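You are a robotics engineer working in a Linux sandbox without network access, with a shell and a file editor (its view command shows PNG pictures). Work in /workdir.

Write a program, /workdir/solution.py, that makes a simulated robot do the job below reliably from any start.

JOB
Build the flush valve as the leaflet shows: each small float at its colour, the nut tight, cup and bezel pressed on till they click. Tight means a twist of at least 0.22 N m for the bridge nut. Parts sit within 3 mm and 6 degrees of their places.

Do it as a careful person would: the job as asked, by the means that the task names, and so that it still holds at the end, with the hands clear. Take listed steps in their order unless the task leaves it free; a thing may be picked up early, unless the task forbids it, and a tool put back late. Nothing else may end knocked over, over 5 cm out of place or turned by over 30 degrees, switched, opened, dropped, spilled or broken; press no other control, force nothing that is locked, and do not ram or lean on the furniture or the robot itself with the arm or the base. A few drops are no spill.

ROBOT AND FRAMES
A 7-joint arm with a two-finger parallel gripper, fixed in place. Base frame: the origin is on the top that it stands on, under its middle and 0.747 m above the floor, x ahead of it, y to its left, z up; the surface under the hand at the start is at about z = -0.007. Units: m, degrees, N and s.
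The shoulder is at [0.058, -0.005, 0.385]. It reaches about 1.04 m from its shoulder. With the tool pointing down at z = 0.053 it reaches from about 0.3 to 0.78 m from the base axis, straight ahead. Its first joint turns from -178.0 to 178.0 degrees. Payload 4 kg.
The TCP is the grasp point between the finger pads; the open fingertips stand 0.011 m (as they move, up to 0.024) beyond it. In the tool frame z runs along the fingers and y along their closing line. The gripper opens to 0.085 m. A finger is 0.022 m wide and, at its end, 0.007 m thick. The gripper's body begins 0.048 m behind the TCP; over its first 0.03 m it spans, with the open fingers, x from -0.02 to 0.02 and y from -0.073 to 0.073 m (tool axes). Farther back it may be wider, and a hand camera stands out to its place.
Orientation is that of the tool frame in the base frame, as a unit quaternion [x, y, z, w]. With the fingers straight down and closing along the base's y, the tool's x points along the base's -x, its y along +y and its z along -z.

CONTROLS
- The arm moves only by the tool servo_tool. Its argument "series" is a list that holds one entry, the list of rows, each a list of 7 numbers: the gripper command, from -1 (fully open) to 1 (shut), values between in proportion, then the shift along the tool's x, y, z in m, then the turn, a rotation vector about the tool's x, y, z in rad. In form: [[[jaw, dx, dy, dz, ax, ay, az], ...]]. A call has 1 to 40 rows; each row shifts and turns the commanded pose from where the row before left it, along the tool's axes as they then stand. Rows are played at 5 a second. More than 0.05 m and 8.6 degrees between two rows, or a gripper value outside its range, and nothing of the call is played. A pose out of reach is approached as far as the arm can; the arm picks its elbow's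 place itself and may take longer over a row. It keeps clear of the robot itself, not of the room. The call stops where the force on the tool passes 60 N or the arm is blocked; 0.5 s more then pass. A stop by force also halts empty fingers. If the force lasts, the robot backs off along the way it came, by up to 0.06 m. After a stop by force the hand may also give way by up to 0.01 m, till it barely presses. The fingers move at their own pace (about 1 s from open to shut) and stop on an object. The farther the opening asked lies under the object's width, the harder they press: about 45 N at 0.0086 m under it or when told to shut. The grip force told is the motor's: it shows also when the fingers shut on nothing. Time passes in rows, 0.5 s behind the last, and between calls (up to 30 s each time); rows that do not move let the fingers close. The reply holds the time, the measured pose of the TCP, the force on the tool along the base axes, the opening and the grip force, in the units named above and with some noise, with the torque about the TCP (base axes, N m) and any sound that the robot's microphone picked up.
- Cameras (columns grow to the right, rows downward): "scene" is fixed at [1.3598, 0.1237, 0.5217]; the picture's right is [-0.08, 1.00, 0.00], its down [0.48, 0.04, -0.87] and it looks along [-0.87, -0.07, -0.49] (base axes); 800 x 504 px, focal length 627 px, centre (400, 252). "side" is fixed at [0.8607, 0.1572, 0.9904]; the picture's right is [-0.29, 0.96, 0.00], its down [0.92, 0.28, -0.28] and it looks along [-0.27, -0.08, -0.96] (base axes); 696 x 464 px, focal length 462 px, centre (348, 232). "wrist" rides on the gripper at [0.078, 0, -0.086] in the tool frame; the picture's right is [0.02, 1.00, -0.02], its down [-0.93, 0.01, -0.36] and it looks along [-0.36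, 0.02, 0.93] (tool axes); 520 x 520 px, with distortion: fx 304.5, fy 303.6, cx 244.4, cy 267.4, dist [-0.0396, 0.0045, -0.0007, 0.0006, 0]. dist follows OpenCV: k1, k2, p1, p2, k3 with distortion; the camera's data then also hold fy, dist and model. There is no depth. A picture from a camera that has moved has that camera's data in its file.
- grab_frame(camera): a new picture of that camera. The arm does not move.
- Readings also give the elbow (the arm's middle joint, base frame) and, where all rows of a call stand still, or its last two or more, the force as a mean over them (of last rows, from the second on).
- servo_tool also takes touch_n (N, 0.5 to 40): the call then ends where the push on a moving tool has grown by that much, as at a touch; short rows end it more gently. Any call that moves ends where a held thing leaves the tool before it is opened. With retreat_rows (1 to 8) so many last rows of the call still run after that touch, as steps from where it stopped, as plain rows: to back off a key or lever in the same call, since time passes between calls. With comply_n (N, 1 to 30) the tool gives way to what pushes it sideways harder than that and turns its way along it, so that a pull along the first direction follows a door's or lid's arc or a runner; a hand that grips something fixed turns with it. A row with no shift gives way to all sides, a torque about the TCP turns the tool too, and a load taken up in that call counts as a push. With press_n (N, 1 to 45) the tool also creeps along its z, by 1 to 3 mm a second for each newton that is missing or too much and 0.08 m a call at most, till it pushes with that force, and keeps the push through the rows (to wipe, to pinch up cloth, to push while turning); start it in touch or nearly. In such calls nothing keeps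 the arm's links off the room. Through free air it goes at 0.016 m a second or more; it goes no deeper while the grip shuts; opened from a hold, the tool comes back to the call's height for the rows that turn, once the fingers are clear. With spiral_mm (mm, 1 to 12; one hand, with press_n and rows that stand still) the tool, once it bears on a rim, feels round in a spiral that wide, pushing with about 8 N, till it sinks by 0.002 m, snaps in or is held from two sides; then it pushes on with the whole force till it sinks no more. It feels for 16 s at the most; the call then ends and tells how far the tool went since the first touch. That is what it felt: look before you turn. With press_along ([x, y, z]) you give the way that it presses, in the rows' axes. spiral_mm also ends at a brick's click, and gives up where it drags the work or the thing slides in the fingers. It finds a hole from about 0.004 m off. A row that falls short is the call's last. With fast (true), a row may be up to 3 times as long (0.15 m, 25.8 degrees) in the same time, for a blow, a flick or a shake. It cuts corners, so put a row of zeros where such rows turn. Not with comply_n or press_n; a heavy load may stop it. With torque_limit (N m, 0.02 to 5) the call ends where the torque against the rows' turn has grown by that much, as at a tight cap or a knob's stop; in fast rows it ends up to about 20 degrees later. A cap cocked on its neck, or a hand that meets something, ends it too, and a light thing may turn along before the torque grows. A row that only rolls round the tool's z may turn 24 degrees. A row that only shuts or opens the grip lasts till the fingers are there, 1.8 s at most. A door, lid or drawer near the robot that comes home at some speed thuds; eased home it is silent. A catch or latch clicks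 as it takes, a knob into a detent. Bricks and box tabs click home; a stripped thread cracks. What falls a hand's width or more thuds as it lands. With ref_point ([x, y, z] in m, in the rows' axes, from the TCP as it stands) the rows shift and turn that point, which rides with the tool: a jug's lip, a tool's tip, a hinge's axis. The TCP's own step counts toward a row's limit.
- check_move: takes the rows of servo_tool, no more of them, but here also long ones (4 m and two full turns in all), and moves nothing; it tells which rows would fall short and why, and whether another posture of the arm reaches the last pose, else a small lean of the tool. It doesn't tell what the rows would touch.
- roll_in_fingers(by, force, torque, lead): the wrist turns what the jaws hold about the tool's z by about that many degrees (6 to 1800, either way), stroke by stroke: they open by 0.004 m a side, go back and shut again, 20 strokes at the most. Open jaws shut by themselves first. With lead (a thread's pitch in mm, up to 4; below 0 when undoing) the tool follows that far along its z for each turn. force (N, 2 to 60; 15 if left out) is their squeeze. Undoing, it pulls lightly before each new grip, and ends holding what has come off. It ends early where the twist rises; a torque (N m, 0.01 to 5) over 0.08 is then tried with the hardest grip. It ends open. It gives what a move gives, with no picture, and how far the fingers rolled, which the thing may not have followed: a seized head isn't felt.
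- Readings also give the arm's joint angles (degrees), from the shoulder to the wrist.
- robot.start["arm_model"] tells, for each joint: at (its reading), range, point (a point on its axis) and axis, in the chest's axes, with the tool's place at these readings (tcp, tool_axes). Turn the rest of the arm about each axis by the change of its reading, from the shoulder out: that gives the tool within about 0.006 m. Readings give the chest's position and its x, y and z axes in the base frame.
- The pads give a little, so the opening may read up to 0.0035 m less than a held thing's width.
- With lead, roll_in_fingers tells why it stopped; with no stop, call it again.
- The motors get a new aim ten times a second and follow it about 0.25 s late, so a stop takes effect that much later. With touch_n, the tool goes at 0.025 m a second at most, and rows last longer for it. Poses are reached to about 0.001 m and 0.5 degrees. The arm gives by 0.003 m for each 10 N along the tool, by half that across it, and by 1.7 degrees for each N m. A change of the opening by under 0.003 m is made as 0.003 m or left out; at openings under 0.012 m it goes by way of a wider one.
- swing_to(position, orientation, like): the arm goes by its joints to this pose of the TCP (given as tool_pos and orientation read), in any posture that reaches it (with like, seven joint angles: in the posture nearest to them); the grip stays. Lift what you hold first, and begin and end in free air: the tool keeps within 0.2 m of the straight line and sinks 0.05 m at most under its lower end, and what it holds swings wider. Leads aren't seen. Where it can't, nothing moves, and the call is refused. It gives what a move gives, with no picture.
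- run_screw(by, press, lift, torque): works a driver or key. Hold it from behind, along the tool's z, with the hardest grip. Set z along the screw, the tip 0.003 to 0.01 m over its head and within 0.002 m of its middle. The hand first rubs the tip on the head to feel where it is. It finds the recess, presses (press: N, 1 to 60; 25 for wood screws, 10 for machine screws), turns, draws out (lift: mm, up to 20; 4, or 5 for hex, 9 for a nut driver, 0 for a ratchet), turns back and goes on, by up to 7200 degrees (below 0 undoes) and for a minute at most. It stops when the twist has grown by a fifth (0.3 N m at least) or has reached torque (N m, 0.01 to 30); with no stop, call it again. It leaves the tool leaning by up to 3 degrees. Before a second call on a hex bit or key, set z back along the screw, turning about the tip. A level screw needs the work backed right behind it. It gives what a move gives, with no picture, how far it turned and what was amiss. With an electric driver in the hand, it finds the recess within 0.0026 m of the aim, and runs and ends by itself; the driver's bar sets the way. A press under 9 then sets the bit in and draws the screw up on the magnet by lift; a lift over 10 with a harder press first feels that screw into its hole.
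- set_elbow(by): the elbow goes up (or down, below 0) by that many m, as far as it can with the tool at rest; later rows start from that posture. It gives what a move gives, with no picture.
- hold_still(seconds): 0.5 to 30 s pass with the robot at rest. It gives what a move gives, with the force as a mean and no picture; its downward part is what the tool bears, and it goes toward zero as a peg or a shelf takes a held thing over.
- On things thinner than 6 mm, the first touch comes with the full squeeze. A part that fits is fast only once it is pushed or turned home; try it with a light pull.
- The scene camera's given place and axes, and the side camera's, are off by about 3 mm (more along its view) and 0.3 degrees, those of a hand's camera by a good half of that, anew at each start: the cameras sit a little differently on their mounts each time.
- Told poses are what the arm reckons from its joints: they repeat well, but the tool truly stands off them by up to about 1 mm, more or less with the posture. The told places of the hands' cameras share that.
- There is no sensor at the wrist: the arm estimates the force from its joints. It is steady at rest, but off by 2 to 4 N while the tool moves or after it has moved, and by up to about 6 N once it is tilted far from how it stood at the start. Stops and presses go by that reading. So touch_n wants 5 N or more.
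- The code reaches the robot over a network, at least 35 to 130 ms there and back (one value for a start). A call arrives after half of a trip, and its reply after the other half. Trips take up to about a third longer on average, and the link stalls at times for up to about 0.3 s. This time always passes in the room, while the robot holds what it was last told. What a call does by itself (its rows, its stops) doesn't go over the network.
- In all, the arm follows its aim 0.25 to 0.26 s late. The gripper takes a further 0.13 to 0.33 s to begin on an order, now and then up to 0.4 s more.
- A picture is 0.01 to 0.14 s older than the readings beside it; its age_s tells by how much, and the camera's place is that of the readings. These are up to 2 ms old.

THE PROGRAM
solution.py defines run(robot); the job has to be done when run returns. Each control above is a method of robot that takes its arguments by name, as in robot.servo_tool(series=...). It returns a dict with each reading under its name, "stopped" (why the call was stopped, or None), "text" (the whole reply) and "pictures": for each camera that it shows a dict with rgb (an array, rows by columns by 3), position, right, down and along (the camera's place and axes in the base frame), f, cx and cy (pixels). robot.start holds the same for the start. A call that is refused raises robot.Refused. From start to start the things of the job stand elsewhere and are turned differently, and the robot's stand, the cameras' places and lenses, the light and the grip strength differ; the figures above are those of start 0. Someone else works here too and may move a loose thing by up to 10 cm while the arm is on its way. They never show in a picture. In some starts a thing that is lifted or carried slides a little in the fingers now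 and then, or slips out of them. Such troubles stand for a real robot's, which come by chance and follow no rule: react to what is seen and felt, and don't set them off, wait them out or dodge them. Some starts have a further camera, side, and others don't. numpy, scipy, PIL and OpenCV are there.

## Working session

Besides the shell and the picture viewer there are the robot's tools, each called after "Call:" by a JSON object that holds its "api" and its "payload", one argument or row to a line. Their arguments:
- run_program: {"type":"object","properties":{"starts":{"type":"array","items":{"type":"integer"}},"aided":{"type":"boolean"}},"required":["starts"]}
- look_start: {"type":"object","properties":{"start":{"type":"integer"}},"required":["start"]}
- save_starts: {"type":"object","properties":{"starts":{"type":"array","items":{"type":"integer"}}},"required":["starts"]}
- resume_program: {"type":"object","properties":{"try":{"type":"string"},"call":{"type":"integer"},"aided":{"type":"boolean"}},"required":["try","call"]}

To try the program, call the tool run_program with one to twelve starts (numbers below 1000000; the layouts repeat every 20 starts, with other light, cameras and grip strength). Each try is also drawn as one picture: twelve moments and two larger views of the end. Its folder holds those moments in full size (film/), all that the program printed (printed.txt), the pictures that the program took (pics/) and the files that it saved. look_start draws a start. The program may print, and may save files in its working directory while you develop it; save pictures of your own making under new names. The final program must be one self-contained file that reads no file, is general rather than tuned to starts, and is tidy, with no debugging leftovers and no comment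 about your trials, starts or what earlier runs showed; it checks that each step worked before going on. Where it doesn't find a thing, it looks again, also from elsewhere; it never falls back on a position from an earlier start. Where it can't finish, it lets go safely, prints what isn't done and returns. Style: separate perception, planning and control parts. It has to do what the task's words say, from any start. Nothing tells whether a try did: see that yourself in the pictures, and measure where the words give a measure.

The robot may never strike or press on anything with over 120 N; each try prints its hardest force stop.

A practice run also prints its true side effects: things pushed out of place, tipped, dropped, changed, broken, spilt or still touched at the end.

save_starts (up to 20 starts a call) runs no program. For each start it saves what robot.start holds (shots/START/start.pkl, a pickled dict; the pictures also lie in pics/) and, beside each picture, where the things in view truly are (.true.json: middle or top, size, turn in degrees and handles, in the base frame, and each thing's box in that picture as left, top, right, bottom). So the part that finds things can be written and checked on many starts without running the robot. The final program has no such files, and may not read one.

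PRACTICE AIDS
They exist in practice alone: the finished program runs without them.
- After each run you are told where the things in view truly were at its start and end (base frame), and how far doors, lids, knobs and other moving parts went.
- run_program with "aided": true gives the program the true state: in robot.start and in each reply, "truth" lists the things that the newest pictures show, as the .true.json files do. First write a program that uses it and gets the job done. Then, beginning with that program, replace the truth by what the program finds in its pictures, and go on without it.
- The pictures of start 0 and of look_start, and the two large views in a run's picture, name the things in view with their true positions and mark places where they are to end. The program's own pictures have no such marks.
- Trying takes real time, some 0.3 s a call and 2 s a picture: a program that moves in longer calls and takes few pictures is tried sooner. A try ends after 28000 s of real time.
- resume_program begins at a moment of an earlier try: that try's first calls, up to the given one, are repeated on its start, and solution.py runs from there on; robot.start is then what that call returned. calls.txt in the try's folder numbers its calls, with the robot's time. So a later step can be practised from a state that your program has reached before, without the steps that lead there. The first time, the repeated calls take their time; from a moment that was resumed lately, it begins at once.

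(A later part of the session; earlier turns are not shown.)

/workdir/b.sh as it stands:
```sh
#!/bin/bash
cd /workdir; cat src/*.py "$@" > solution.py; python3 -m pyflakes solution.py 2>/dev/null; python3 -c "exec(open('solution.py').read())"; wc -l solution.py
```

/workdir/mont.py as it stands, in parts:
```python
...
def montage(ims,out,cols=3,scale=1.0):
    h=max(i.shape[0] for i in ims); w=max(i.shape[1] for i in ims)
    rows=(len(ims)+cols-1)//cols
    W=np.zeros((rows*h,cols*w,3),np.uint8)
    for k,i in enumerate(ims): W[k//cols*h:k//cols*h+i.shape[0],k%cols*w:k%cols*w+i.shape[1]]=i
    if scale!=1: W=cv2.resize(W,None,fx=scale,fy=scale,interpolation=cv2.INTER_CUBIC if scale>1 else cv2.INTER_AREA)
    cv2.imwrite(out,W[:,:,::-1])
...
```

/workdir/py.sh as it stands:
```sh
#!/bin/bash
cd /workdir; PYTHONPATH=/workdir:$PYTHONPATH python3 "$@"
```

View /workdir/v/a.png

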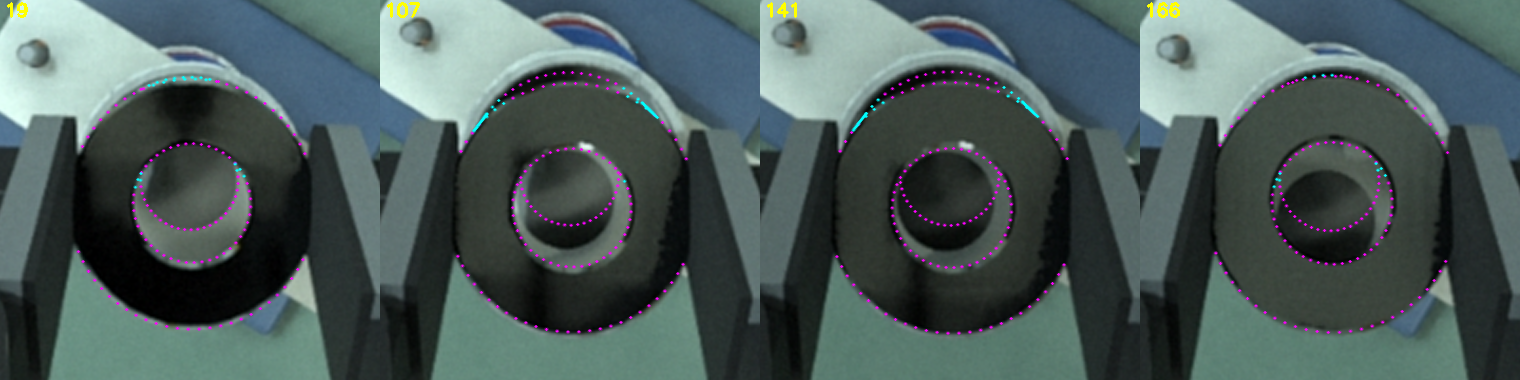

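```bash
cd /workdir && ./b.sh && python3 lint.py; awk 'length>120' solution.py | wc -l; md5sum solution.py; cp solution.py cand_044.py; grep -n "truth\|open(\|pickle" solution.py
```

```text
2145 solution.py
undefined top self
0
bd79ad27fea7bc8ee0d77e58824741d3  solution.py
```

Call:
{"api": "run_program", "payload": {
  "starts": [200,201,202,203,204,205,206,207,208,209]
}}

```text
start 200: the program ran to its end; ended at 1103 s after 518 calls; force stops 0; side effects: none; picture: runs/044_start200/film.png
truly, at the start (base frame, m): flush valve body middle [0.599, 0.032, 0.074], turned -130.0 degrees; valve seal middle [0.857, -0.123, 0.003], turned 142.0 degrees; valve piston middle [0.277, 0.209, 0.009], turned -69.0 degrees; main float middle [0.789, -0.04, 0.016], turned 149.0 degrees; long float stop middle [0.426, 0.266, 0.019], turned 138.0 degrees; half flush float middle [0.659, -0.186, 0.01], turned -45.0 degrees; short float stop middle [0.721, -0.121, 0.006], turned 167.0 degrees; full flush float middle [0.736, -0.255, 0.01], turned 147.0 degrees; valve bridge middle [0.276, 0.108, 0.001], turned -37.0 degrees; ring button middle [0.413, 0.193, 0.009], turned 120.0 degrees; centre button middle [0.722, -0.16, 0.013], turned -21.0 degrees; bridge nut middle [0.358, 0.118, 0.003], turned -59.0 degrees; button cup middle [0.789, -0.177, 0.011], turned 69.0 degrees; button bezel middle [0.339, 0.291, 0.004], turned -25.0 degrees; flush valve leaflet middle [0.408, -0.29, 0.125], turned 145.0 degrees
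truly, at the end (base frame, m): flush valve body middle [0.599, 0.032, 0.074], turned -130.0 degrees; valve seal middle [0.599, 0.032, 0.03], turned 78.0 degrees; valve piston middle [0.599, 0.032, 0.049], turned 4.0 degrees; main float middle [0.6, 0.033, 0.081], turned -171.0 degrees; long float stop middle [0.63, 0.069, 0.046], turned -24.0 degrees; half flush float middle [0.63, 0.069, 0.082], turned 45.0 degrees; short float stop middle [0.568, -0.004, 0.033], turned -69.0 degrees; full flush float middle [0.567, -0.005, 0.056], turned -148.0 degrees; valve bridge middle [0.6, 0.032, 0.115], turned -131.0 degrees; ring button middle [0.599, 0.032, 0.172], turned 5.0 degrees; centre button middle [0.748, -0.126, 0.013], turned 115.0 degrees; bridge nut middle [0.599, 0.032, 0.126], turned -125.0 degrees; button cup middle [0.599, 0.032, 0.158], turned 60.0 degrees; button bezel middle [0.339, 0.291, 0.004], turned -25.0 degrees; flush valve leaflet middle [0.408, -0.29, 0.125], turned 145.0 degrees
valve piston: it slipped out of the fingers; trying again
bridge nut: it slipped out of the fingers; trying again
centre button: the valve is no longer where it was; trying again
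centre button: the valve is no longer where it was; trying again
centre button: the valve is no longer where it was; trying again
centre button: the valve is no longer where it was; trying again
centre button: the valve is no longer where it was; trying again
centre button: the valve is no longer where it was; trying again
centre button: the valve is no longer where it was; trying again
centre button: the valve is no longer where it was; trying again
centre button: the valve is no longer where it was; trying again
Stopped: the valve is no longer where it was. Not done: centre button, button bezel.

start 201: the program ran to its end; ended at 921 s after 480 calls; force stops 0; side effects: none; picture: runs/044_start201/film.png
truly, at the start (base frame, m): flush valve body middle [0.519, -0.114, 0.077], turned -86.0 degrees; valve seal middle [0.841, -0.283, 0.009], turned 129.0 degrees; valve piston middle [0.754, -0.216, 0.015], turned -155.0 degrees; main float middle [0.343, 0.15, 0.022], turned 180.0 degrees; long float stop middle [0.513, 0.128, 0.024], turned 69.0 degrees; half flush float middle [0.683, -0.377, 0.016], turned 127.0 degrees; short float stop middle [0.693, -0.218, 0.012], turned -29.0 degrees; full flush float middle [0.611, -0.321, 0.016], turned 121.0 degrees; valve bridge middle [0.292, 0.029, 0.007], turned -56.0 degrees; ring button middle [0.445, 0.057, 0.015], turned 107.0 degrees; centre button middle [0.685, -0.269, 0.019], turned -165.0 degrees; bridge nut middle [0.367, 0.064, 0.009], turned -109.0 degrees; button cup middle [0.755, -0.353, 0.017], turned -2.0 degrees; button bezel middle [0.419, 0.208, 0.01], turned -131.0 degrees; button tray middle [0.383, 0.109, 0.005], turned 121.0 degrees
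truly, at the end (base frame, m): flush valve body middle [0.521, -0.116, 0.077], turned -86.0 degrees; valve seal middle [0.52, -0.116, 0.034], turned 180.0 degrees; valve piston middle [0.521, -0.116, 0.053], turned 110.0 degrees; main float middle [0.521, -0.116, 0.083], turned 138.0 degrees; long float stop middle [0.517, -0.069, 0.05], turned -47.0 degrees; half flush float middle [0.518, -0.069, 0.084], turned 74.0 degrees; short float stop middle [0.523, -0.162, 0.038], turned 94.0 degrees; full flush float middle [0.524, -0.163, 0.06], turned -145.0 degrees; valve bridge middle [0.521, -0.116, 0.116], turned -86.0 degrees; ring button middle [0.521, -0.115, 0.171], turned 110.0 degrees; centre button middle [0.521, -0.115, 0.174], turned -101.0 degrees; bridge nut middle [0.521, -0.116, 0.127], turned -8.0 degrees; button cup middle [0.521, -0.116, 0.158], turned 63.0 degrees; button bezel middle [0.521, -0.116, 0.168], turned -143.0 degrees; flush valve leaflet middle [0.372, -0.338, 0.131], turned 122.0 degrees
The flush valve is built.

start 202: the program ran to its end; ended at 981 s after 500 calls; force stops 0; side effects: none; picture: runs/044_start202/film.png
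truly, at the start (base frame, m): flush valve body middle [0.524, 0.109, 0.086], turned 11.0 degrees; valve seal middle [0.815, -0.041, 0.009], turned 149.0 degrees; valve piston middle [0.742, 0.0, 0.016], turned -156.0 degrees; main float middle [0.765, -0.102, 0.023], turned -89.0 degrees; long float stop middle [0.713, -0.089, 0.026], turned -81.0 degrees; half flush float middle [0.654, -0.146, 0.017], turned -52.0 degrees; short float stop middle [0.656, -0.032, 0.013], turned 159.0 degrees; full flush float middle [0.713, -0.16, 0.017], turned 150.0 degrees; valve bridge middle [0.286, 0.228, 0.007], turned -51.0 degrees; ring button middle [0.435, 0.237, 0.016], turned -131.0 degrees; centre button middle [0.463, 0.292, 0.02], turned 100.0 degrees; bridge nut middle [0.362, 0.221, 0.01], turned 12.0 degrees; button cup middle [0.312, 0.303, 0.018], turned 137.0 degrees; button bezel middle [0.404, 0.356, 0.01], turned 4.0 degrees; button tray middle [0.366, 0.275, 0.004], turned 134.0 degrees
truly, at the end (base frame, m): flush valve body middle [0.524, 0.109, 0.086], turned 11.0 degrees; valve seal middle [0.525, 0.11, 0.038], turned 170.0 degrees; valve piston middle [0.525, 0.109, 0.059], turned 124.0 degrees; main float middle [0.524, 0.109, 0.093], turned -63.0 degrees; long float stop middle [0.474, 0.098, 0.055], turned -87.0 degrees; half flush float middle [0.474, 0.099, 0.094], turned -100.0 degrees; short float stop middle [0.576, 0.119, 0.042], turned 176.0 degrees; full flush float middle [0.576, 0.119, 0.067], turned 165.0 degrees; valve bridge middle [0.524, 0.108, 0.13], turned -169.0 degrees; ring button middle [0.525, 0.108, 0.191], turned -145.0 degrees; centre button middle [0.526, 0.108, 0.195], turned 78.0 degrees; bridge nut middle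 [0.524, 0.109, 0.142], turned 152.0 degrees; button cup middle [0.524, 0.109, 0.177], turned 74.0 degrees; button bezel middle [0.524, 0.109, 0.188], turned -1.0 degrees; flush valve leaflet middle [0.325, -0.126, 0.131], turned 140.0 degrees
button cup: it is no longer where it was; trying again
The flush valve is built.

start 203: the program ran to its end; ended at 947 s after 489 calls; force stops 0; side effects: none; picture: runs/044_start203/film.png
truly, at the start (base frame, m): flush valve body middle [0.4, 0.458, 0.085], turned 97.0 degrees; valve seal middle [0.645, 0.591, 0.01], turned -176.0 degrees; valve piston middle [0.567, 0.573, 0.016], turned 63.0 degrees; main float middle [0.669, 0.493, 0.023], turned -37.0 degrees; long float stop middle [0.076, 0.566, 0.026], turned -124.0 degrees; half flush float middle [0.576, 0.398, 0.017], turned -72.0 degrees; short float stop middle [0.519, 0.481, 0.013], turned -49.0 degrees; full flush float middle [0.65, 0.427, 0.017], turned 122.0 degrees; valve bridge middle [0.128, 0.37, 0.008], turned -159.0 degrees; ring button middle [0.099, 0.514, 0.016], turned 45.0 degrees; centre button middle [0.58, 0.465, 0.02], turned 178.0 degrees; bridge nut middle [0.133, 0.456, 0.01], turned -18.0 degrees; button cup middle [0.066, 0.409, 0.018], turned -89.0 degrees; button bezel middle [0.011, 0.485, 0.011], turned 155.0 degrees; flush valve leaflet middle [0.4, 0.159, 0.132], turned 177.0 degrees; button tray middle [0.079, 0.449, 0.005], turned -155.0 degrees
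truly, at the end (base frame, m): flush valve body middle [0.399, 0.458, 0.085], turned 97.0 degrees; valve seal middle [0.399, 0.457, 0.038], turned -109.0 degrees; valve piston middle [0.399, 0.458, 0.058], turned 111.0 degrees; main float middle [0.4, 0.457, 0.092], turned -4.0 degrees; long float stop middle [0.405, 0.407, 0.055], turned -146.0 degrees; half flush float middle [0.405, 0.407, 0.093], turned -35.0 degrees; short float stop middle [0.393, 0.508, 0.042], turned 60.0 degrees; full flush float middle [0.393, 0.508, 0.066], turned -160.0 degrees; valve bridge middle [0.4, 0.458, 0.128], turned -83.0 degrees; ring button middle [0.4, 0.458, 0.188], turned 7.0 degrees; centre button middle [0.4, 0.458, 0.192], turned -142.0 degrees; bridge nut middle [0.399, 0.458, 0.14], turned 161.0 degrees; button cup middle [0.399, 0.458, 0.174], turned -157.0 degrees; button bezel middle [0.399, 0.458, 0.184], turned 102.0 degrees; flush valve leaflet middle [0.4, 0.159, 0.132], turned 177.0 degrees
truly, parts that move: clothes peg jaw turns from 0 (shut) to 21 (open) degrees: -0 at the start, -0 to -0 on the way, -0 at the end
main float: it is no longer where it was; trying again
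The flush valve is built.

start 204: the program ran to its end; ended at 910 s after 466 calls; force stops 0; side effects: none; picture: runs/044_start204/film.png
truly, at the start (base frame, m): flush valve body middle [0.504, 0.08, 0.08], turned 78.0 degrees; valve seal middle [0.794, -0.049, 0.009], turned 147.0 degrees; valve piston middle [0.726, 0.013, 0.015], turned 174.0 degrees; main float middle [0.262, 0.245, 0.022], turned 121.0 degrees; long float stop middle [0.664, -0.098, 0.025], turned -112.0 degrees; half flush float middle [0.596, -0.147, 0.016], turned 36.0 degrees; short float stop middle [0.66, -0.023, 0.012], turned 111.0 degrees; full flush float middle [0.667, -0.199, 0.016], turned -73.0 degrees; valve bridge middle [0.254, 0.172, 0.007], turned -44.0 degrees; ring button middle [0.372, 0.257, 0.015], turned -176.0 degrees; centre button middle [0.383, 0.309, 0.019], turned 26.0 degrees; bridge nut middle [0.311, 0.209, 0.009], turned 92.0 degrees; button cup middle [0.747, -0.102, 0.017], turned 23.0 degrees; button bezel middle [0.322, 0.32, 0.01], turned -130.0 degrees; button tray middle [0.316, 0.258, 0.004], turned 138.0 degrees
truly, at the end (base frame, m): flush valve body middle [0.504, 0.08, 0.08], turned 77.0 degrees; valve seal middle [0.504, 0.081, 0.036], turned 59.0 degrees; valve piston middle [0.504, 0.08, 0.055], turned 175.0 degrees; main float middle [0.503, 0.081, 0.087], turned 48.0 degrees; long float stop middle [0.493, 0.033, 0.052], turned -75.0 degrees; half flush float middle [0.493, 0.032, 0.088], turned 173.0 degrees; short float stop middle [0.515, 0.128, 0.039], turned 69.0 degrees; full flush float middle [0.515, 0.129, 0.063], turned -71.0 degrees; valve bridge middle [0.504, 0.081, 0.122], turned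 77.0 degrees; ring button middle [0.504, 0.08, 0.179], turned 140.0 degrees; centre button middle [0.504, 0.08, 0.183], turned 2.0 degrees; bridge nut middle [0.504, 0.08, 0.133], turned -103.0 degrees; button cup middle [0.504, 0.08, 0.166], turned 101.0 degrees; button bezel middle [0.504, 0.08, 0.176], turned -167.0 degrees; flush valve leaflet middle [0.343, -0.183, 0.131], turned 145.0 degrees; float tray middle [0.704, -0.099, 0.004], turned 147.0 degrees
The flush valve is built.

start 205: the program ran to its end; ended at 946 s after 480 calls; force stops 0; side effects: none; picture: runs/044_start205/film.png
truly, at the start (base frame, m): flush valve body middle [0.564, -0.108, 0.072], turned -13.0 degrees; valve seal middle [0.84, -0.308, 0.004], turned 126.0 degrees; valve piston middle [0.771, -0.351, 0.01], turned 150.0 degrees; main float middle [0.349, 0.103, 0.017], turned 162.0 degrees; long float stop middle [0.505, 0.161, 0.02], turned 27.0 degrees; half flush float middle [0.635, -0.321, 0.011], turned 170.0 degrees; short float stop middle [0.715, -0.275, 0.008], turned 147.0 degrees; full flush float middle [0.708, -0.405, 0.011], turned -144.0 degrees; valve bridge middle [0.312, 0.041, 0.003], turned 135.0 degrees; ring button middle [0.457, 0.114, 0.01], turned -51.0 degrees; centre button middle [0.675, -0.321, 0.014], turned 39.0 degrees; bridge nut middle [0.433, 0.026, 0.005], turned 174.0 degrees; button cup middle [0.762, -0.226, 0.012], turned -49.0 degrees; button bezel middle [0.399, 0.198, 0.005], turned 110.0 degrees; button tray middle [0.396, 0.108, 0.0], turned 138.0 degrees
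truly, at the end (base frame, m): flush valve body middle [0.564, -0.108, 0.072], turned -13.0 degrees; valve seal middle [0.563, -0.108, 0.03], turned 153.0 degrees; valve piston middle [0.564, -0.108, 0.048], turned 177.0 degrees; main float middle [0.563, -0.107, 0.079], turned 36.0 degrees; long float stop middle [0.519, -0.097, 0.046], turned -57.0 degrees; half flush float middle [0.519, -0.097, 0.08], turned 157.0 degrees; short float stop middle [0.609, -0.117, 0.034], turned 128.0 degrees; full flush float middle [0.609, -0.118, 0.056], turned -125.0 degrees; valve bridge middle [0.564, -0.107, 0.112], turned 167.0 degrees; ring button middle [0.564, -0.108, 0.166], turned 167.0 degrees; centre button middle [0.564, -0.107, 0.17], turned -2.0 degrees; bridge nut middle [0.564, -0.108, 0.122], turned -14.0 degrees; button cup middle [0.564, -0.108, 0.153], turned 14.0 degrees; button bezel middle [0.564, -0.108, 0.163], turned 82.0 degrees; flush valve leaflet middle [0.309, -0.221, 0.127], turned 132.0 degrees
bridge nut: it is no longer where it was; trying again
The flush valve is built.

start 206: the program ran to its end; ended at 993 s after 284 calls; force stops 0; side effects: none; picture: runs/044_start206/film.png
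truly, at the start (base frame, m): flush valve body middle [0.503, -0.335, 0.075], turned -131.0 degrees; valve seal middle [0.601, -0.649, 0.001], turned 89.0 degrees; valve piston middle [0.576, -0.557, 0.007], turned 116.0 degrees; main float middle [0.435, -0.003, 0.014], turned -55.0 degrees; long float stop middle [0.58, -0.124, 0.017], turned 130.0 degrees; half flush float middle [0.4, -0.529, 0.008], turned -102.0 degrees; short float stop middle [0.503, -0.519, 0.004], turned -46.0 degrees; full flush float middle [0.398, -0.632, 0.008], turned 168.0 degrees; valve bridge middle [0.36, -0.05, -0.001], turned 78.0 degrees; ring button middle [0.526, -0.108, 0.007], turned 51.0 degrees; centre button middle [0.5, -0.574, 0.011], turned 49.0 degrees; bridge nut middle [0.424, -0.106, 0.001], turned -44.0 degrees; button cup middle [0.482, -0.646, 0.009], turned -87.0 degrees; button bezel middle [0.537, -0.011, 0.002], turned -32.0 degrees; button tray middle [0.476, -0.05, -0.004], turned 83.0 degrees; float tray middle [0.507, -0.599, -0.004], turned 89.0 degrees
truly, at the end (base frame, m): flush valve body middle [0.503, -0.335, 0.075], turned -131.0 degrees; valve seal middle [0.46, -0.295, 0.011], turned 84.0 degrees; valve piston middle [0.576, -0.557, 0.007], turned 116.0 degrees; main float middle [0.435, -0.003, 0.014], turned -55.0 degrees; long float stop middle [0.58, -0.124, 0.017], turned 130.0 degrees; half flush float middle [0.4, -0.529, 0.008], turned -102.0 degrees; short float stop middle [0.503, -0.519, 0.004], turned -46.0 degrees; full flush float middle [0.398, -0.632, 0.008], turned 168.0 degrees; valve bridge middle [0.36, -0.05, -0.001], turned 78.0 degrees; ring button middle [0.526, -0.108, 0.007], turned 51.0 degrees; centre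 button middle [0.5, -0.574, 0.011], turned 49.0 degrees; bridge nut middle [0.424, -0.106, 0.001], turned -44.0 degrees; button cup middle [0.482, -0.646, 0.009], turned -87.0 degrees; button bezel middle [0.537, -0.011, 0.002], turned -32.0 degrees; flush valve leaflet middle [0.153, -0.363, 0.123], turned 95.0 degrees
valve seal: it slipped out of the fingers; trying again
valve seal: there is no room for the hand; trying again
valve seal: there is no room for the hand; trying again
valve seal: there is no room for the hand; trying again
valve seal: there is no room for the hand; trying again
valve seal: it is not on its post; trying again
valve seal: there is no room for the hand; trying again
valve seal: there is no room for the hand; trying again
valve seal: it is no longer where it was; trying again
Stopped: there is no room for the hand. Not done: valve seal, valve piston, main float, short float stop, long float stop, full flush float, half flush float, valve bridge, bridge nut, button cup, ring button, centre button, button bezel.

start 207: the program ran to its end; ended at 942 s after 488 calls; force stops 0; side effects: none; picture: runs/044_start207/film.png
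truly, at the start (base frame, m): flush valve body middle [0.41, 0.316, 0.072], turned -116.0 degrees; valve seal middle [0.518, -0.009, 0.003], turned 84.0 degrees; valve piston middle [0.453, -0.003, 0.009], turned 104.0 degrees; main float middle [0.512, 0.116, 0.015], turned 36.0 degrees; long float stop middle [0.547, 0.525, 0.018], turned 164.0 degrees; half flush float middle [0.36, 0.028, 0.01], turned 132.0 degrees; short float stop middle [0.437, 0.124, 0.006], turned 113.0 degrees; full flush float middle [0.371, 0.12, 0.01], turned -8.0 degrees; valve bridge middle [0.368, 0.611, 0.001], turned -112.0 degrees; ring button middle [0.471, 0.523, 0.009], turned -145.0 degrees; centre button middle [0.405, 0.075, 0.013], turned 52.0 degrees; bridge nut middle [0.412, 0.516, 0.003], turned -106.0 degrees; button cup middle [0.454, 0.618, 0.011], turned 16.0 degrees; button bezel middle [0.54, 0.6, 0.004], turned -92.0 degrees; flush valve leaflet middle [0.176, 0.385, 0.125], turned 91.0 degrees; clothes peg jaw middle [-0.269, 0.658, 0.109], turned to -0.0 degrees (shut 0.0, open 21.0)
truly, at the end (base frame, m): flush valve body middle [0.41, 0.316, 0.072], turned -116.0 degrees; valve seal middle [0.41, 0.316, 0.029], turned 171.0 degrees; valve piston middle [0.411, 0.315, 0.048], turned 18.0 degrees; main float middle [0.411, 0.317, 0.079], turned 39.0 degrees; long float stop middle [0.431, 0.359, 0.045], turned 32.0 degrees; half flush float middle [0.431, 0.359, 0.08], turned 110.0 degrees; short float stop middle [0.389, 0.274, 0.032], turned 138.0 degrees; full flush float middle [0.389, 0.274, 0.055], turned 115.0 degrees; valve bridge middle [0.41, 0.316, 0.112], turned -116.0 degrees; ring button middle [0.41, 0.316, 0.168], turned 157.0 degrees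; centre button middle [0.41, 0.315, 0.172], turned -147.0 degrees; bridge nut middle [0.41, 0.316, 0.123], turned -97.0 degrees; button cup middle [0.41, 0.316, 0.155], turned 50.0 degrees; button bezel middle [0.41, 0.316, 0.165], turned -56.0 degrees; flush valve leaflet middle [0.176, 0.385, 0.125], turned 91.0 degrees
truly, parts that move: clothes peg jaw turns from 0 (shut) to 21 (open) degrees: -0 at the start, -0 to -0 on the way, -0 at the end
valve seal: the fingers did not close on it; trying again
The flush valve is built.

start 208: the program ran to its end; ended at 1017 s after 505 calls; force stops 0; side effects: none; picture: runs/044_start208/film.png
truly, at the start (base frame, m): flush valve body middle [0.488, -0.003, 0.075], turned -145.0 degrees; valve seal middle [0.76, -0.152, 0.001], turned 124.0 degrees; valve piston middle [0.718, -0.06, 0.007], turned -127.0 degrees; main float middle [0.262, 0.259, 0.014], turned 61.0 degrees; long float stop middle [0.406, 0.306, 0.017], turned 40.0 degrees; half flush float middle [0.554, -0.195, 0.008], turned -9.0 degrees; short float stop middle [0.64, -0.098, 0.004], turned 3.0 degrees; full flush float middle [0.621, -0.245, 0.008], turned 136.0 degrees; valve bridge middle [0.293, 0.154, -0.001], turned -34.0 degrees; ring button middle [0.404, 0.261, 0.007], turned -1.0 degrees; centre button middle [0.639, -0.15, 0.011], turned -151.0 degrees; bridge nut middle [0.359, 0.2, 0.001], turned 114.0 degrees; button cup middle [0.66, -0.195, 0.009], turned 4.0 degrees; button bezel middle [0.351, 0.321, 0.002], turned -44.0 degrees; float tray middle [0.658, -0.16, -0.004], turned 124.0 degrees; flush valve leaflet middle [0.32, -0.251, 0.123], turned 138.0 degrees
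truly, at the end (base frame, m): flush valve body middle [0.488, -0.003, 0.075], turned -145.0 degrees; valve seal middle [0.487, -0.003, 0.029], turned 70.0 degrees; valve piston middle [0.487, -0.003, 0.049], turned 163.0 degrees; main float middle [0.487, -0.004, 0.082], turned -117.0 degrees; long float stop middle [0.529, 0.026, 0.046], turned 180.0 degrees; half flush float middle [0.529, 0.027, 0.083], turned -4.0 degrees; short float stop middle [0.446, -0.033, 0.033], turned 97.0 degrees; full flush float middle [0.446, -0.033, 0.057], turned 151.0 degrees; valve bridge middle [0.487, -0.003, 0.118], turned 35.0 degrees; ring button middle [0.488, -0.003, 0.178], turned -146.0 degrees; centre button middle [0.488, -0.002, 0.182], turned 168.0 degrees; bridge nut middle [0.488, -0.003, 0.13], turned -24.0 degrees; button cup middle [0.488, -0.003, 0.164], turned 10.0 degrees; button bezel middle [0.488, -0.003, 0.175], turned 159.0 degrees; float tray middle [0.658, -0.16, -0.004], turned 124.0 degrees; flush valve leaflet middle [0.32, -0.251, 0.123], turned 138.0 degrees
main float: it slipped out of the fingers; trying again
valve bridge: it slipped out of the fingers; trying again
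The flush valve is built.

start 209: the program ran to its end; ended at 958 s after 489 calls; force stops 0; side effects: none; picture: runs/044_start209/film.png
truly, at the start (base frame, m): flush valve body middle [0.531, 0.042, 0.077], turned 120.0 degrees; valve seal middle [0.825, -0.114, 0.003], turned 138.0 degrees; valve piston middle [0.317, 0.281, 0.01], turned 72.0 degrees; main float middle [0.747, -0.195, 0.017], turned 71.0 degrees; long float stop middle [0.47, 0.243, 0.02], turned -12.0 degrees; half flush float middle [0.645, -0.175, 0.011], turned -14.0 degrees; short float stop middle [0.698, -0.08, 0.007], turned -67.0 degrees; full flush float middle [0.707, -0.236, 0.011], turned 49.0 degrees; valve bridge middle [0.257, 0.243, 0.001], turned 101.0 degrees; ring button middle [0.409, 0.212, 0.01], turned -139.0 degrees; centre button middle [0.702, -0.162, 0.014], turned -42.0 degrees; bridge nut middle [0.341, 0.192, 0.004], turned 21.0 degrees; button cup middle [0.739, -0.064, 0.012], turned -165.0 degrees; button bezel middle [0.426, 0.329, 0.004], turned -85.0 degrees; flush valve leaflet middle [0.327, -0.16, 0.125], turned 133.0 degrees
truly, at the end (base frame, m): flush valve body middle [0.531, 0.042, 0.077], turned 120.0 degrees; valve seal middle [0.53, 0.042, 0.031], turned 60.0 degrees; valve piston middle [0.531, 0.042, 0.051], turned 28.0 degrees; main float middle [0.53, 0.042, 0.084], turned 12.0 degrees; long float stop middle [0.556, -0.002, 0.048], turned 93.0 degrees; half flush float middle [0.557, -0.001, 0.085], turned 136.0 degrees; short float stop middle [0.505, 0.086, 0.035], turned -127.0 degrees; full flush float middle [0.505, 0.086, 0.059], turned -11.0 degrees; valve bridge middle [0.531, 0.041, 0.12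], turned -60.0 degrees; ring button middle [0.53, 0.042, 0.179], turned 91.0 degrees; centre button middle [0.53, 0.042, 0.183], turned -74.0 degrees; bridge nut middle [0.531, 0.042, 0.131], turned 96.0 degrees; button cup middle [0.531, 0.042, 0.164], turned -179.0 degrees; button bezel middle [0.531, 0.042, 0.175], turned 150.0 degrees; flush valve leaflet middle [0.327, -0.16, 0.125], turned 133.0 degrees
bridge nut: it is no longer where it was; trying again
The flush valve is built.
```

```bash
cd /workdir && ls runs/044_start206 runs/044_start206/pics | head -30; ls runs/044_start206/pics | wc -l; sed -n 15,45p runs/044_start206/calls.txt | cut -c1-200
```

```text
runs/044_start206:
calls.txt
film
film.png
pics
printed.txt
solution.py

runs/044_start206/pics:
000_scene.json
000_scene.png
000_side.json
000_side.png
000_wrist.json
000_wrist.png
004_wrist.json
004_wrist.png
006_wrist.json
006_wrist.png
009_wrist.json
009_wrist.png
012_wrist.json
012_wrist.png
013_scene.json
013_scene.png
016_wrist.json
016_wrist.png
018_wrist.json
018_wrist.png
021_wrist.json
276
15 54.3 s servo_tool
16 54.3 s grab_frame
17 59.0 s servo_tool
18 59.0 s grab_frame
19 70.8 s servo_tool
20 70.9 s grab_frame
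21 74.2 s servo_tool
22 74.2 s grab_frame
23 82.5 s servo_tool
24 83.9 s servo_tool
25 83.9 s grab_frame
26 86.0 s servo_tool
27 86.1 s grab_frame
28 87.4 s servo_tool
29 88.9 s servo_tool
30 90.1 s servo_tool
31 90.1 s grab_frame
32 92.1 s servo_tool
33 92.1 s grab_frame
34 97.4 s servo_tool
35 98.3 s servo_tool
36 98.4 s grab_frame
37 99.8 s servo_tool
38 99.8 s grab_frame
39 101.5 s servo_tool
40 101.6 s grab_frame
41 104.9 s hold_still
42 109.7 s servo_tool
43 111.3 s servo_tool
44 111.3 s grab_frame
45 116.2 s servo_tool
```

View /workdir/runs/044_start206/film.png

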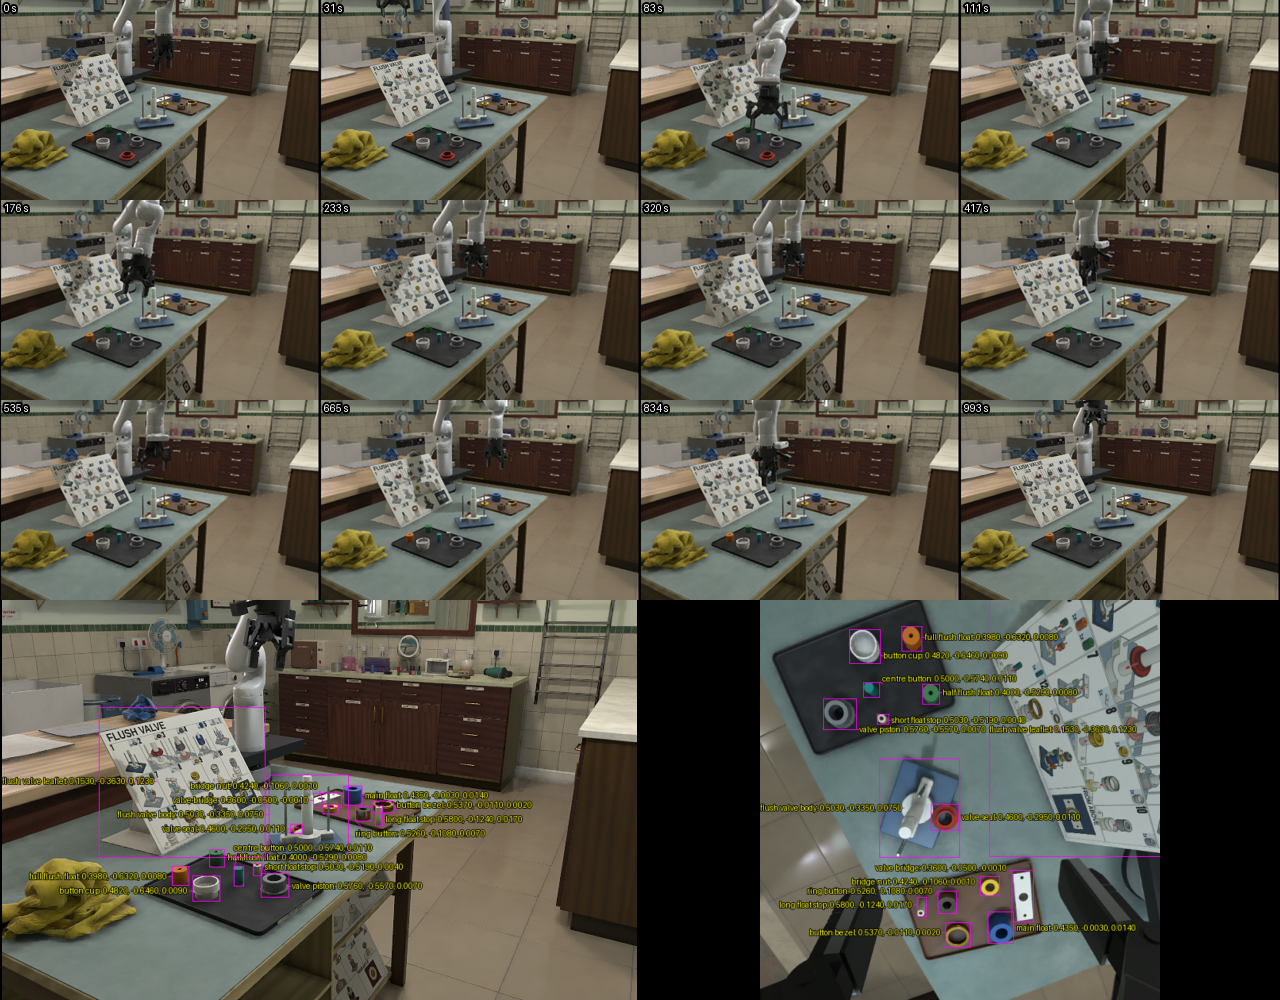

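```bash
cd /workdir && sed -n 1,64p src/36_grasps.py; sed -n 96,190p src/36_grasps.py; cat src/12_hand.py
```

```text
TILTS = np.radians([-30, -20, -10, 0, 10, 20, 30, 38, 45])
STEEP_TILTS = np.radians([-55, -50, -45, -35, 50, 55, 60, 65, 70])
PICK_GAP, RELEASE_GAP, HOVER = 6 * MM, 4 * MM, 0.08


def jaw_opening(part, grasp, gap=0.0):
    """The opening that leaves a gap beside a part. Taken from its underside, a part is held at its widest."""
    width = 2 * grasp.radius if grasp.axis[2] > 0 else part.width * MM * grasp.scale
    return min(width + 2 * gap, FULL_OPENING)


def working_hand(part, grasp, gap):
    """The room that the hand takes up between holding the part and standing open around it."""
    return np.unique(np.vstack([hand_balls(jaw_opening(part, grasp, each)) for each in (0, gap)]), axis=0)


def holding(part, scale, tilt, lean=0.0):
    """The part in the tool frame when a hand with that tilt to its axis takes it from where it rests at that lean.

    On a lying part the pads must not stand out beyond its side, which rests on the ground. A soft part
    is taken near the pads' corners, so that it bulges evenly round them.
    """
    rot, side = tool_frame(0, tilt), np.copysign(PAD_HALF_WIDTH, tilt)
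    solid = Solid(part.shape, np.zeros(3), scale=scale)
    offset = PAD_HALF_WIDTH * (np.cos(tilt) - abs(np.sin(tilt))) ** (3 if part.is_soft else 1)
    height = part.grip_height * MM * scale
    if lean > 135 * DEG:
        solid, height = solid.upside_down(), 2.5 * MM
    elif lean > 45 * DEG:
        offset = max(offset, 2 * PAD_HALF_WIDTH * np.cos(tilt) - part.width * MM * scale / 2 + 2.5 * MM, 0)
        height = min(height, solid.height - 9 * MM - offset * abs(np.tan(tilt)))
    corner = rot @ (-side, 0, tip_reach(jaw_opening(part, solid.seen_from(np.zeros(3), rot))))
    return solid.moved(corner + (np.sign(side) * offset, 0, -height)).seen_from(np.zeros(3), rot)


def tool_pose(grasp, solid):
    """The tool's pose that puts what it holds at the solid's place."""
    rot = solid.rot @ grasp.rot.T
    return solid.pos - rot @ grasp.pos, rot


def spun(part, solid, flips=False):
    """The solid turned in the ways that leave it looking the same."""
    ends = [solid] + [solid.upside_down()] * (flips and part.fits_either_way_up)
    return [end.moved(spin=end.axis * angle) for end in ends for angle in (HEADINGS if part.is_round else (0, np.pi))]


def nearest_tool_pose(part, grasp, solid, rot):
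    """Of the tool poses that put a held part at the solid's place, the one turned least from `rot`."""
    now = grasp.carried_by(np.zeros(3), rot)
    solid = max(spun(part, solid, flips=True), key=lambda each: (each.rot * now.rot).sum())
    if part.is_round:
        solid = solid.moved(spin=solid.axis * (turn_vector(now.rot @ solid.rot.T) @ solid.axis))
    return tool_pose(grasp, solid)


def sighting_spots(above, rot):
    """Two places behind a place over the valve, from which the camera sees the valve past the fingers."""
    back, aside = unit(np.cross(rot[:, 1], UP)), unit(rot[:, 1] * FLAT)
    return [above + 0.05 * back + side * 0.04 * aside for side in (-1, 1)]


def from_above(pos):
    return pos + np.linspace(HOVER, 0, 5)[:, None] * UP


def grasp_choices(part, solid):
    """Ways to hold a part, each with its cost, cheapest first: at any tilt, also higher up or off its middle."""
    stands, shifts = solid.lean < 45 * DEG, [(0, 0, 0)]
    if not part.is_round:
        shifts += [(along, 0, 0) for along in (-20, 20, -40, 40)]
    elif stands and part.grip_height < 10 and part.shape.height > 18 * MM:
        shifts += [(0, 0, 11 - part.grip_height)]
    choices = []
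    for tilt in TILTS if stands else STEEP_TILTS:
        grasp = holding(part, solid.scale, tilt, solid.lean)
        for shift in shifts:
            cost = stands * abs(tilt - part.best_tilt) / (15 * DEG) + abs(shift[0]) / 20 + shift[2] / 3
            choices.append((cost, grasp.moved(-grasp.rot @ shift * MM)))
    return sorted(choices, key=lambda choice: choice[0])


def pick_obstacles(place, part):
    return place.obstacles(part, 2 * MM if place.is_on_valve(place.loose[part]) else 8 * MM)


def plan_picks(space, part, failed):
    """Ways to take a loose part that let the hand put it on its post, or else stand it up, best first.

    Hand orientations like those that have failed before come last.
    """
    solid, options = space.place.loose[part], []
    fallen = solid.lean > 45 * DEG
    for cost, grasp in grasp_choices(part, solid):
        if options and cost > options[0].cost:
            break
        picks, poses = [], [tool_pose(grasp, each) for each in spun(part, solid, flips=fallen)]
        for gap, pinch in ((PICK_GAP, 0), (2 * MM, 2)):
            reaches = []
            for pos, rot in poses:
                slant, failures = abs(rot[2, 1]), sum((rot * bad).sum() > 2.8 for bad in failed)
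                reaches.append(Reach(from_above(pos), rot, cost + pinch + 10 * slant + 3 * failures, grasp, gap))
            picks += space.rank(reaches, working_hand(part, grasp, gap), pick_obstacles(space.place, part))
        if picks:
            onward = [reach.cost for reach in plan_placings(space, part, grasp)]
            if fallen and not onward:
                onward = [reach.cost + 10 for reach in plan_set_downs(space, part, grasp, solid.middle)]
            options += [replace(pick, cost=pick.cost + onward[0]) for pick in picks if onward]
            options.sort(key=lambda option: option.cost)
    return options


def pick_is_clear(space, part, reach):
    balls = working_hand(part, reach.grasp, reach.gap)
    return space.room(reach.path, reach.rot, balls, pick_obstacles(space.place, part)).min() > -1.5 * MM


def plan_drags(space, part):
    """Ways to draw a hemmed-in part into the open, with a corner of the shut fingertips in its bore."""
    solid, obstacles = space.place.loose[part], space.place.obstacles(part)
    if solid.lean > 10 * DEG or part.post != "tube" or part is CENTRE_BUTTON or space.place.is_on_valve(solid):
        return []
    rim, shifts = solid.to_base(solid.shape.outline(UP)[0]), grid(0.02, 0.005)
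    shift = shifts[clearances(rim + shifts[:, None], 0.0, obstacles).argmax()]
    reaches = []
    for heading in HEADINGS:
        for tilt in (35 * DEG, -30 * DEG):
            rot = tool_frame(heading, tilt)
            corner = rot @ (-np.copysign(PAD_HALF_WIDTH, tilt), 0, tip_reach(0))
            pos = solid.top - 3.5 * MM * UP - corner - 1.5 * MM * unit(rot[:, 2] * FLAT)
            reaches.append(Reach(np.array([pos + HOVER * UP, pos, pos + shift]), rot))
    return space.rank(reaches, hand_balls(0), obstacles)


def fingertip_gap(part, scale):
    """The opening that sets both fingertips on a fitted part's top, clear of whatever stands out of it."""
    gaps = {CUP: 38.2, RING_BUTTON: 23, CENTRE_BUTTON: 2, BEZEL: 44.6}
    return gaps.get(part, 31 if part.post == "tube" else 10) * MM * scale


def plan_pushes(space, part, solid):
    """The fingers' opening, and ways to come down on a part that has caught on its post."""
    place, reaches, opening = space.place, [], fingertip_gap(part, space.place.scale)
    for heading, tilt in product(HEADINGS, np.array([0, 20, 38]) * DEG):
        rot = tool_frame(heading, tilt)
        tip = rot @ (-PAD_HALF_WIDTH * np.sign(tilt), 0, tip_reach(opening))
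        pos = place.seat(part).pos * FLAT + UP * solid.highest - tip
        reaches.append(Reach(np.linspace(pos * FLAT + UP * (place.valve_top() + 0.05), pos, 6), rot, 3 * tilt))
    return opening, space.rank(reaches, hand_balls(opening), place.obstacles(part, 0.0))


def plan_fastenings(space, part):
    """The fingers' opening, and ways to come down along a fitted part's axis: round the nut, or onto a rim."""
    place, rest = space.place, space.place.seat(part, part.seat + part.run)
    if part.fastening == "screwed":
        grasp = holding(part, place.scale, 0.0)
        opening, (pos, _) = jaw_opening(part, grasp, RELEASE_GAP), tool_pose(grasp, rest)


FULL_OPENING = 85 * MM
PAD_HALF_WIDTH = 11 * MM
# The palm, the box behind it, the camera on its bracket and the wrist's sensor bar (mm, tool frame).
PALM_BOX = (-20, 20, -24, 24, -78, -48)
HAND_BOXES = [PALM_BOX, (-21, 21, -43, 43, -100, -62), (-54, -28, -26, 26, -119, -81),
              (36, 70, -10, 10, -124, -98), (62, 101, -18, 18, -116, -79), (30, 80, -48, 48, -163, -137)]


def tip_reach(opening):
    """How far the fingertips stand beyond the TCP; they swing forward on their links as they close."""
    return float(np.sqrt(57.15 ** 2 - (opening / MM / 2 - 5) ** 2) - 32.2) * MM


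def finger_boxes(opening):
    """The pads with their links, in millimetres in the tool frame."""
    half, tip = opening / MM / 2, tip_reach(opening) / MM
    boxes = []
    finger = [(11.3, half, half + 7.5, tip - 37.5, tip), (7.5, half + 6, half + 14, tip - 40, tip - 7),
              (19.5, half + 1, half + 14, tip - 60, tip - 37), (13.5, half + 12, half + 31, tip - 60, tip - 42),
              (19.5, 20, max(half + 32, 64), -90, tip - 58)]
    for width, inner, outer, back, front in finger:
        boxes += [(-width, width, inner, outer, back, front), (-width, width, -outer, -inner, back, front)]
    return boxes


def pad_outline(opening):
    """The edges of the fully opened pads as the hand's camera sees them."""
    lines = []
    for side in (-1, 1):
        face, strip_in, strip_out = (side * (opening / MM / 2 + depth) for depth in (0, 1.28, 6.34))
        lines += [((11, strip_in, -26), (11, strip_in, 6)), ((11, strip_out, -26), (11, strip_out, 6)),
                  ((11, strip_in, -26.5), (11, strip_out, -26.5)), ((10.5, face, 8.1), (10.5, strip_out, 8.1)),
                  ((-7, face, 11.3), (7, face, 11.3)), ((-11.3, face, -25), (-11.3, face, 6))]
    return Shape(lines=lines)
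```

```bash
cd /workdir && cat > pp.py <<'E'
# pp.py run cols scale n... : montage of a plain run's wrist pictures
import sys,cv2,glob,mont
ims=[]
for n in sys.argv[4:]:
    run=sys.argv[1]
    if ':' in n: run,n=n.split(':')
    i=cv2.imread(glob.glob(f'/workdir/runs/*{run}/pics/{int(n):03d}_wrist.png')[-1])[...,::-1].copy(); cv2.putText(i,f'{run} {n}',(4,16),0,0.6,(255,255,0),2); ims.append(i)
mont.montage(ims,'v/a.png',int(sys.argv[2]),float(sys.argv[3]))
E
./py.sh pp.py 044_start206 3 0.9 31 33 36 38 40 44; for s in 200 208; do grep -B4 hold_still runs/044_start$s/calls.txt | tr '\n' ';'; echo; done
```

```text
58 134.8 s servo_tool;59 134.9 s grab_frame;60 136.5 s servo_tool;61 136.5 s grab_frame;62 139.1 s hold_still;--;299 560.0 s servo_tool;300 560.1 s grab_frame;301 564.6 s servo_tool;302 564.7 s grab_frame;303 567.3 s hold_still;
109 233.3 s grab_frame;110 239.9 s servo_tool;111 247.1 s swing_to;112 247.2 s grab_frame;113 249.8 s hold_still;--;278 542.6 s servo_tool;279 542.7 s grab_frame;280 544.1 s servo_tool;281 544.2 s grab_frame;282 546.7 s hold_still;Traceback (most recent call last):
  File "/workdir/pp.py", line 7, in <module>
    i=cv2.imread(glob.glob(f'/workdir/runs/*{run}/pics/{int(n):03d}_wrist.png')[-1])[...,::-1].copy(); cv2.putText(i,f'{run} {n}',(4,16),0,0.6,(255,255,0),2); ims.append(i)
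                 ~~~~~~~~~~~~~~~~~~~~~~~~~~~~~~~~~~~~~~~~~~~~~~~~~~~~~~~~~~~~~~^^^^
IndexError: list index out of range
```

View /workdir/v/a.png

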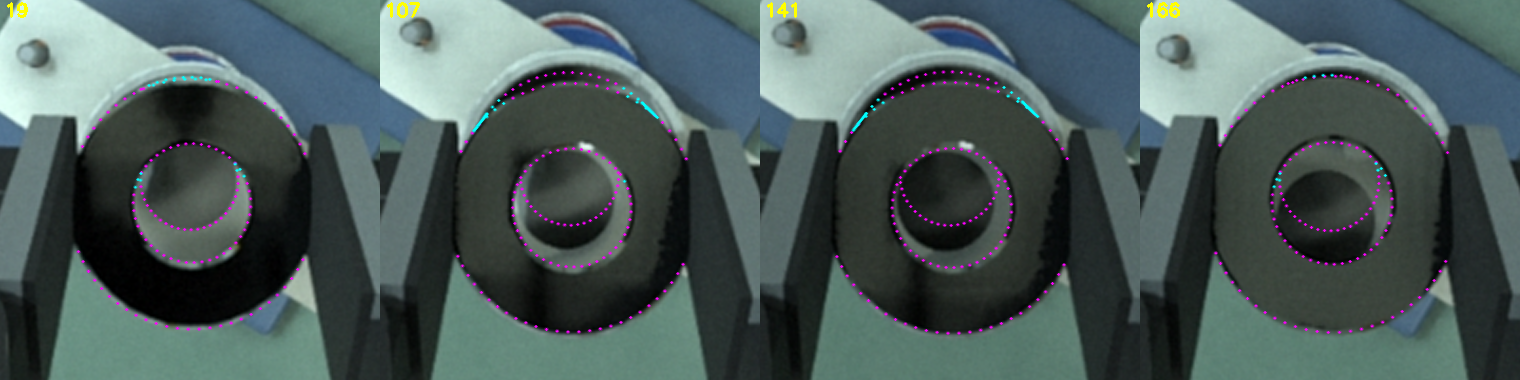

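```bash
cd /workdir && ls runs/044_start206/pics/*wrist.png | sed 's/.*\///; s/_wrist.png//' | head -22 | tr '\n' ' '; cat runs/044_start206/pics/004_wrist.json; ls runs/044_start200/pics/*wrist.png | sed 's/.*\///; s/_wrist.png//' | tr '\n' ' '
```

```text
000 004 006 009 012 016 018 021 023 026 028 032 034 039 041 045 047 049 055 057 060 062 {"position": [0.3871, -0.2814, 0.5715], "right": [-0.3438, -0.938, 0.0443], "down": [-0.9381, 0.3452, 0.0307], "along": [-0.044, -0.031, -0.9986], "f": 316.3, "cx": 262.3, "cy": 255.9, "fy": 316.3, "dist": [-0.0612, 0.0138, 0.0005, 0.0005, 0], "model": "radial", "age_s": 0.02}000 004 006 009 013 016 019 022 025 027 031 033 038 041 045 047 051 062 064 068 070 075 077 082 084 088 090 094 097 100 102 106 119 121 124 127 131 133 137 139 142 154 156 159 162 166 168 171 174 177 187 189 193 195 199 201 205 207 210 222 224 229 231 235 237 240 243 246 259 261 264 266 271 273 276 278 281 294 296 299 301 306 308 311 313 316 326 328 331 333 337 339 341 346 348 354 356 360 362 365 367 370 379 381 383 395 397 401 403 407 409 412 414 417 426 428 430 441 443 446 448 452 454 457 459 463 472 474 476 478 481 483 487 489 493 495 497 500 502 504 507 509 511 515 517 519 522 524 526 529 531 533 536 539 541 544 546 548 551 553 555 558 560 563 
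```

```bash
cd /workdir && ./py.sh pp.py 206 4 0.75 39 41 45 47 49 55 200:62 200:64 200:68 200:70 200:75 200:77
```

```text
(no output)
```

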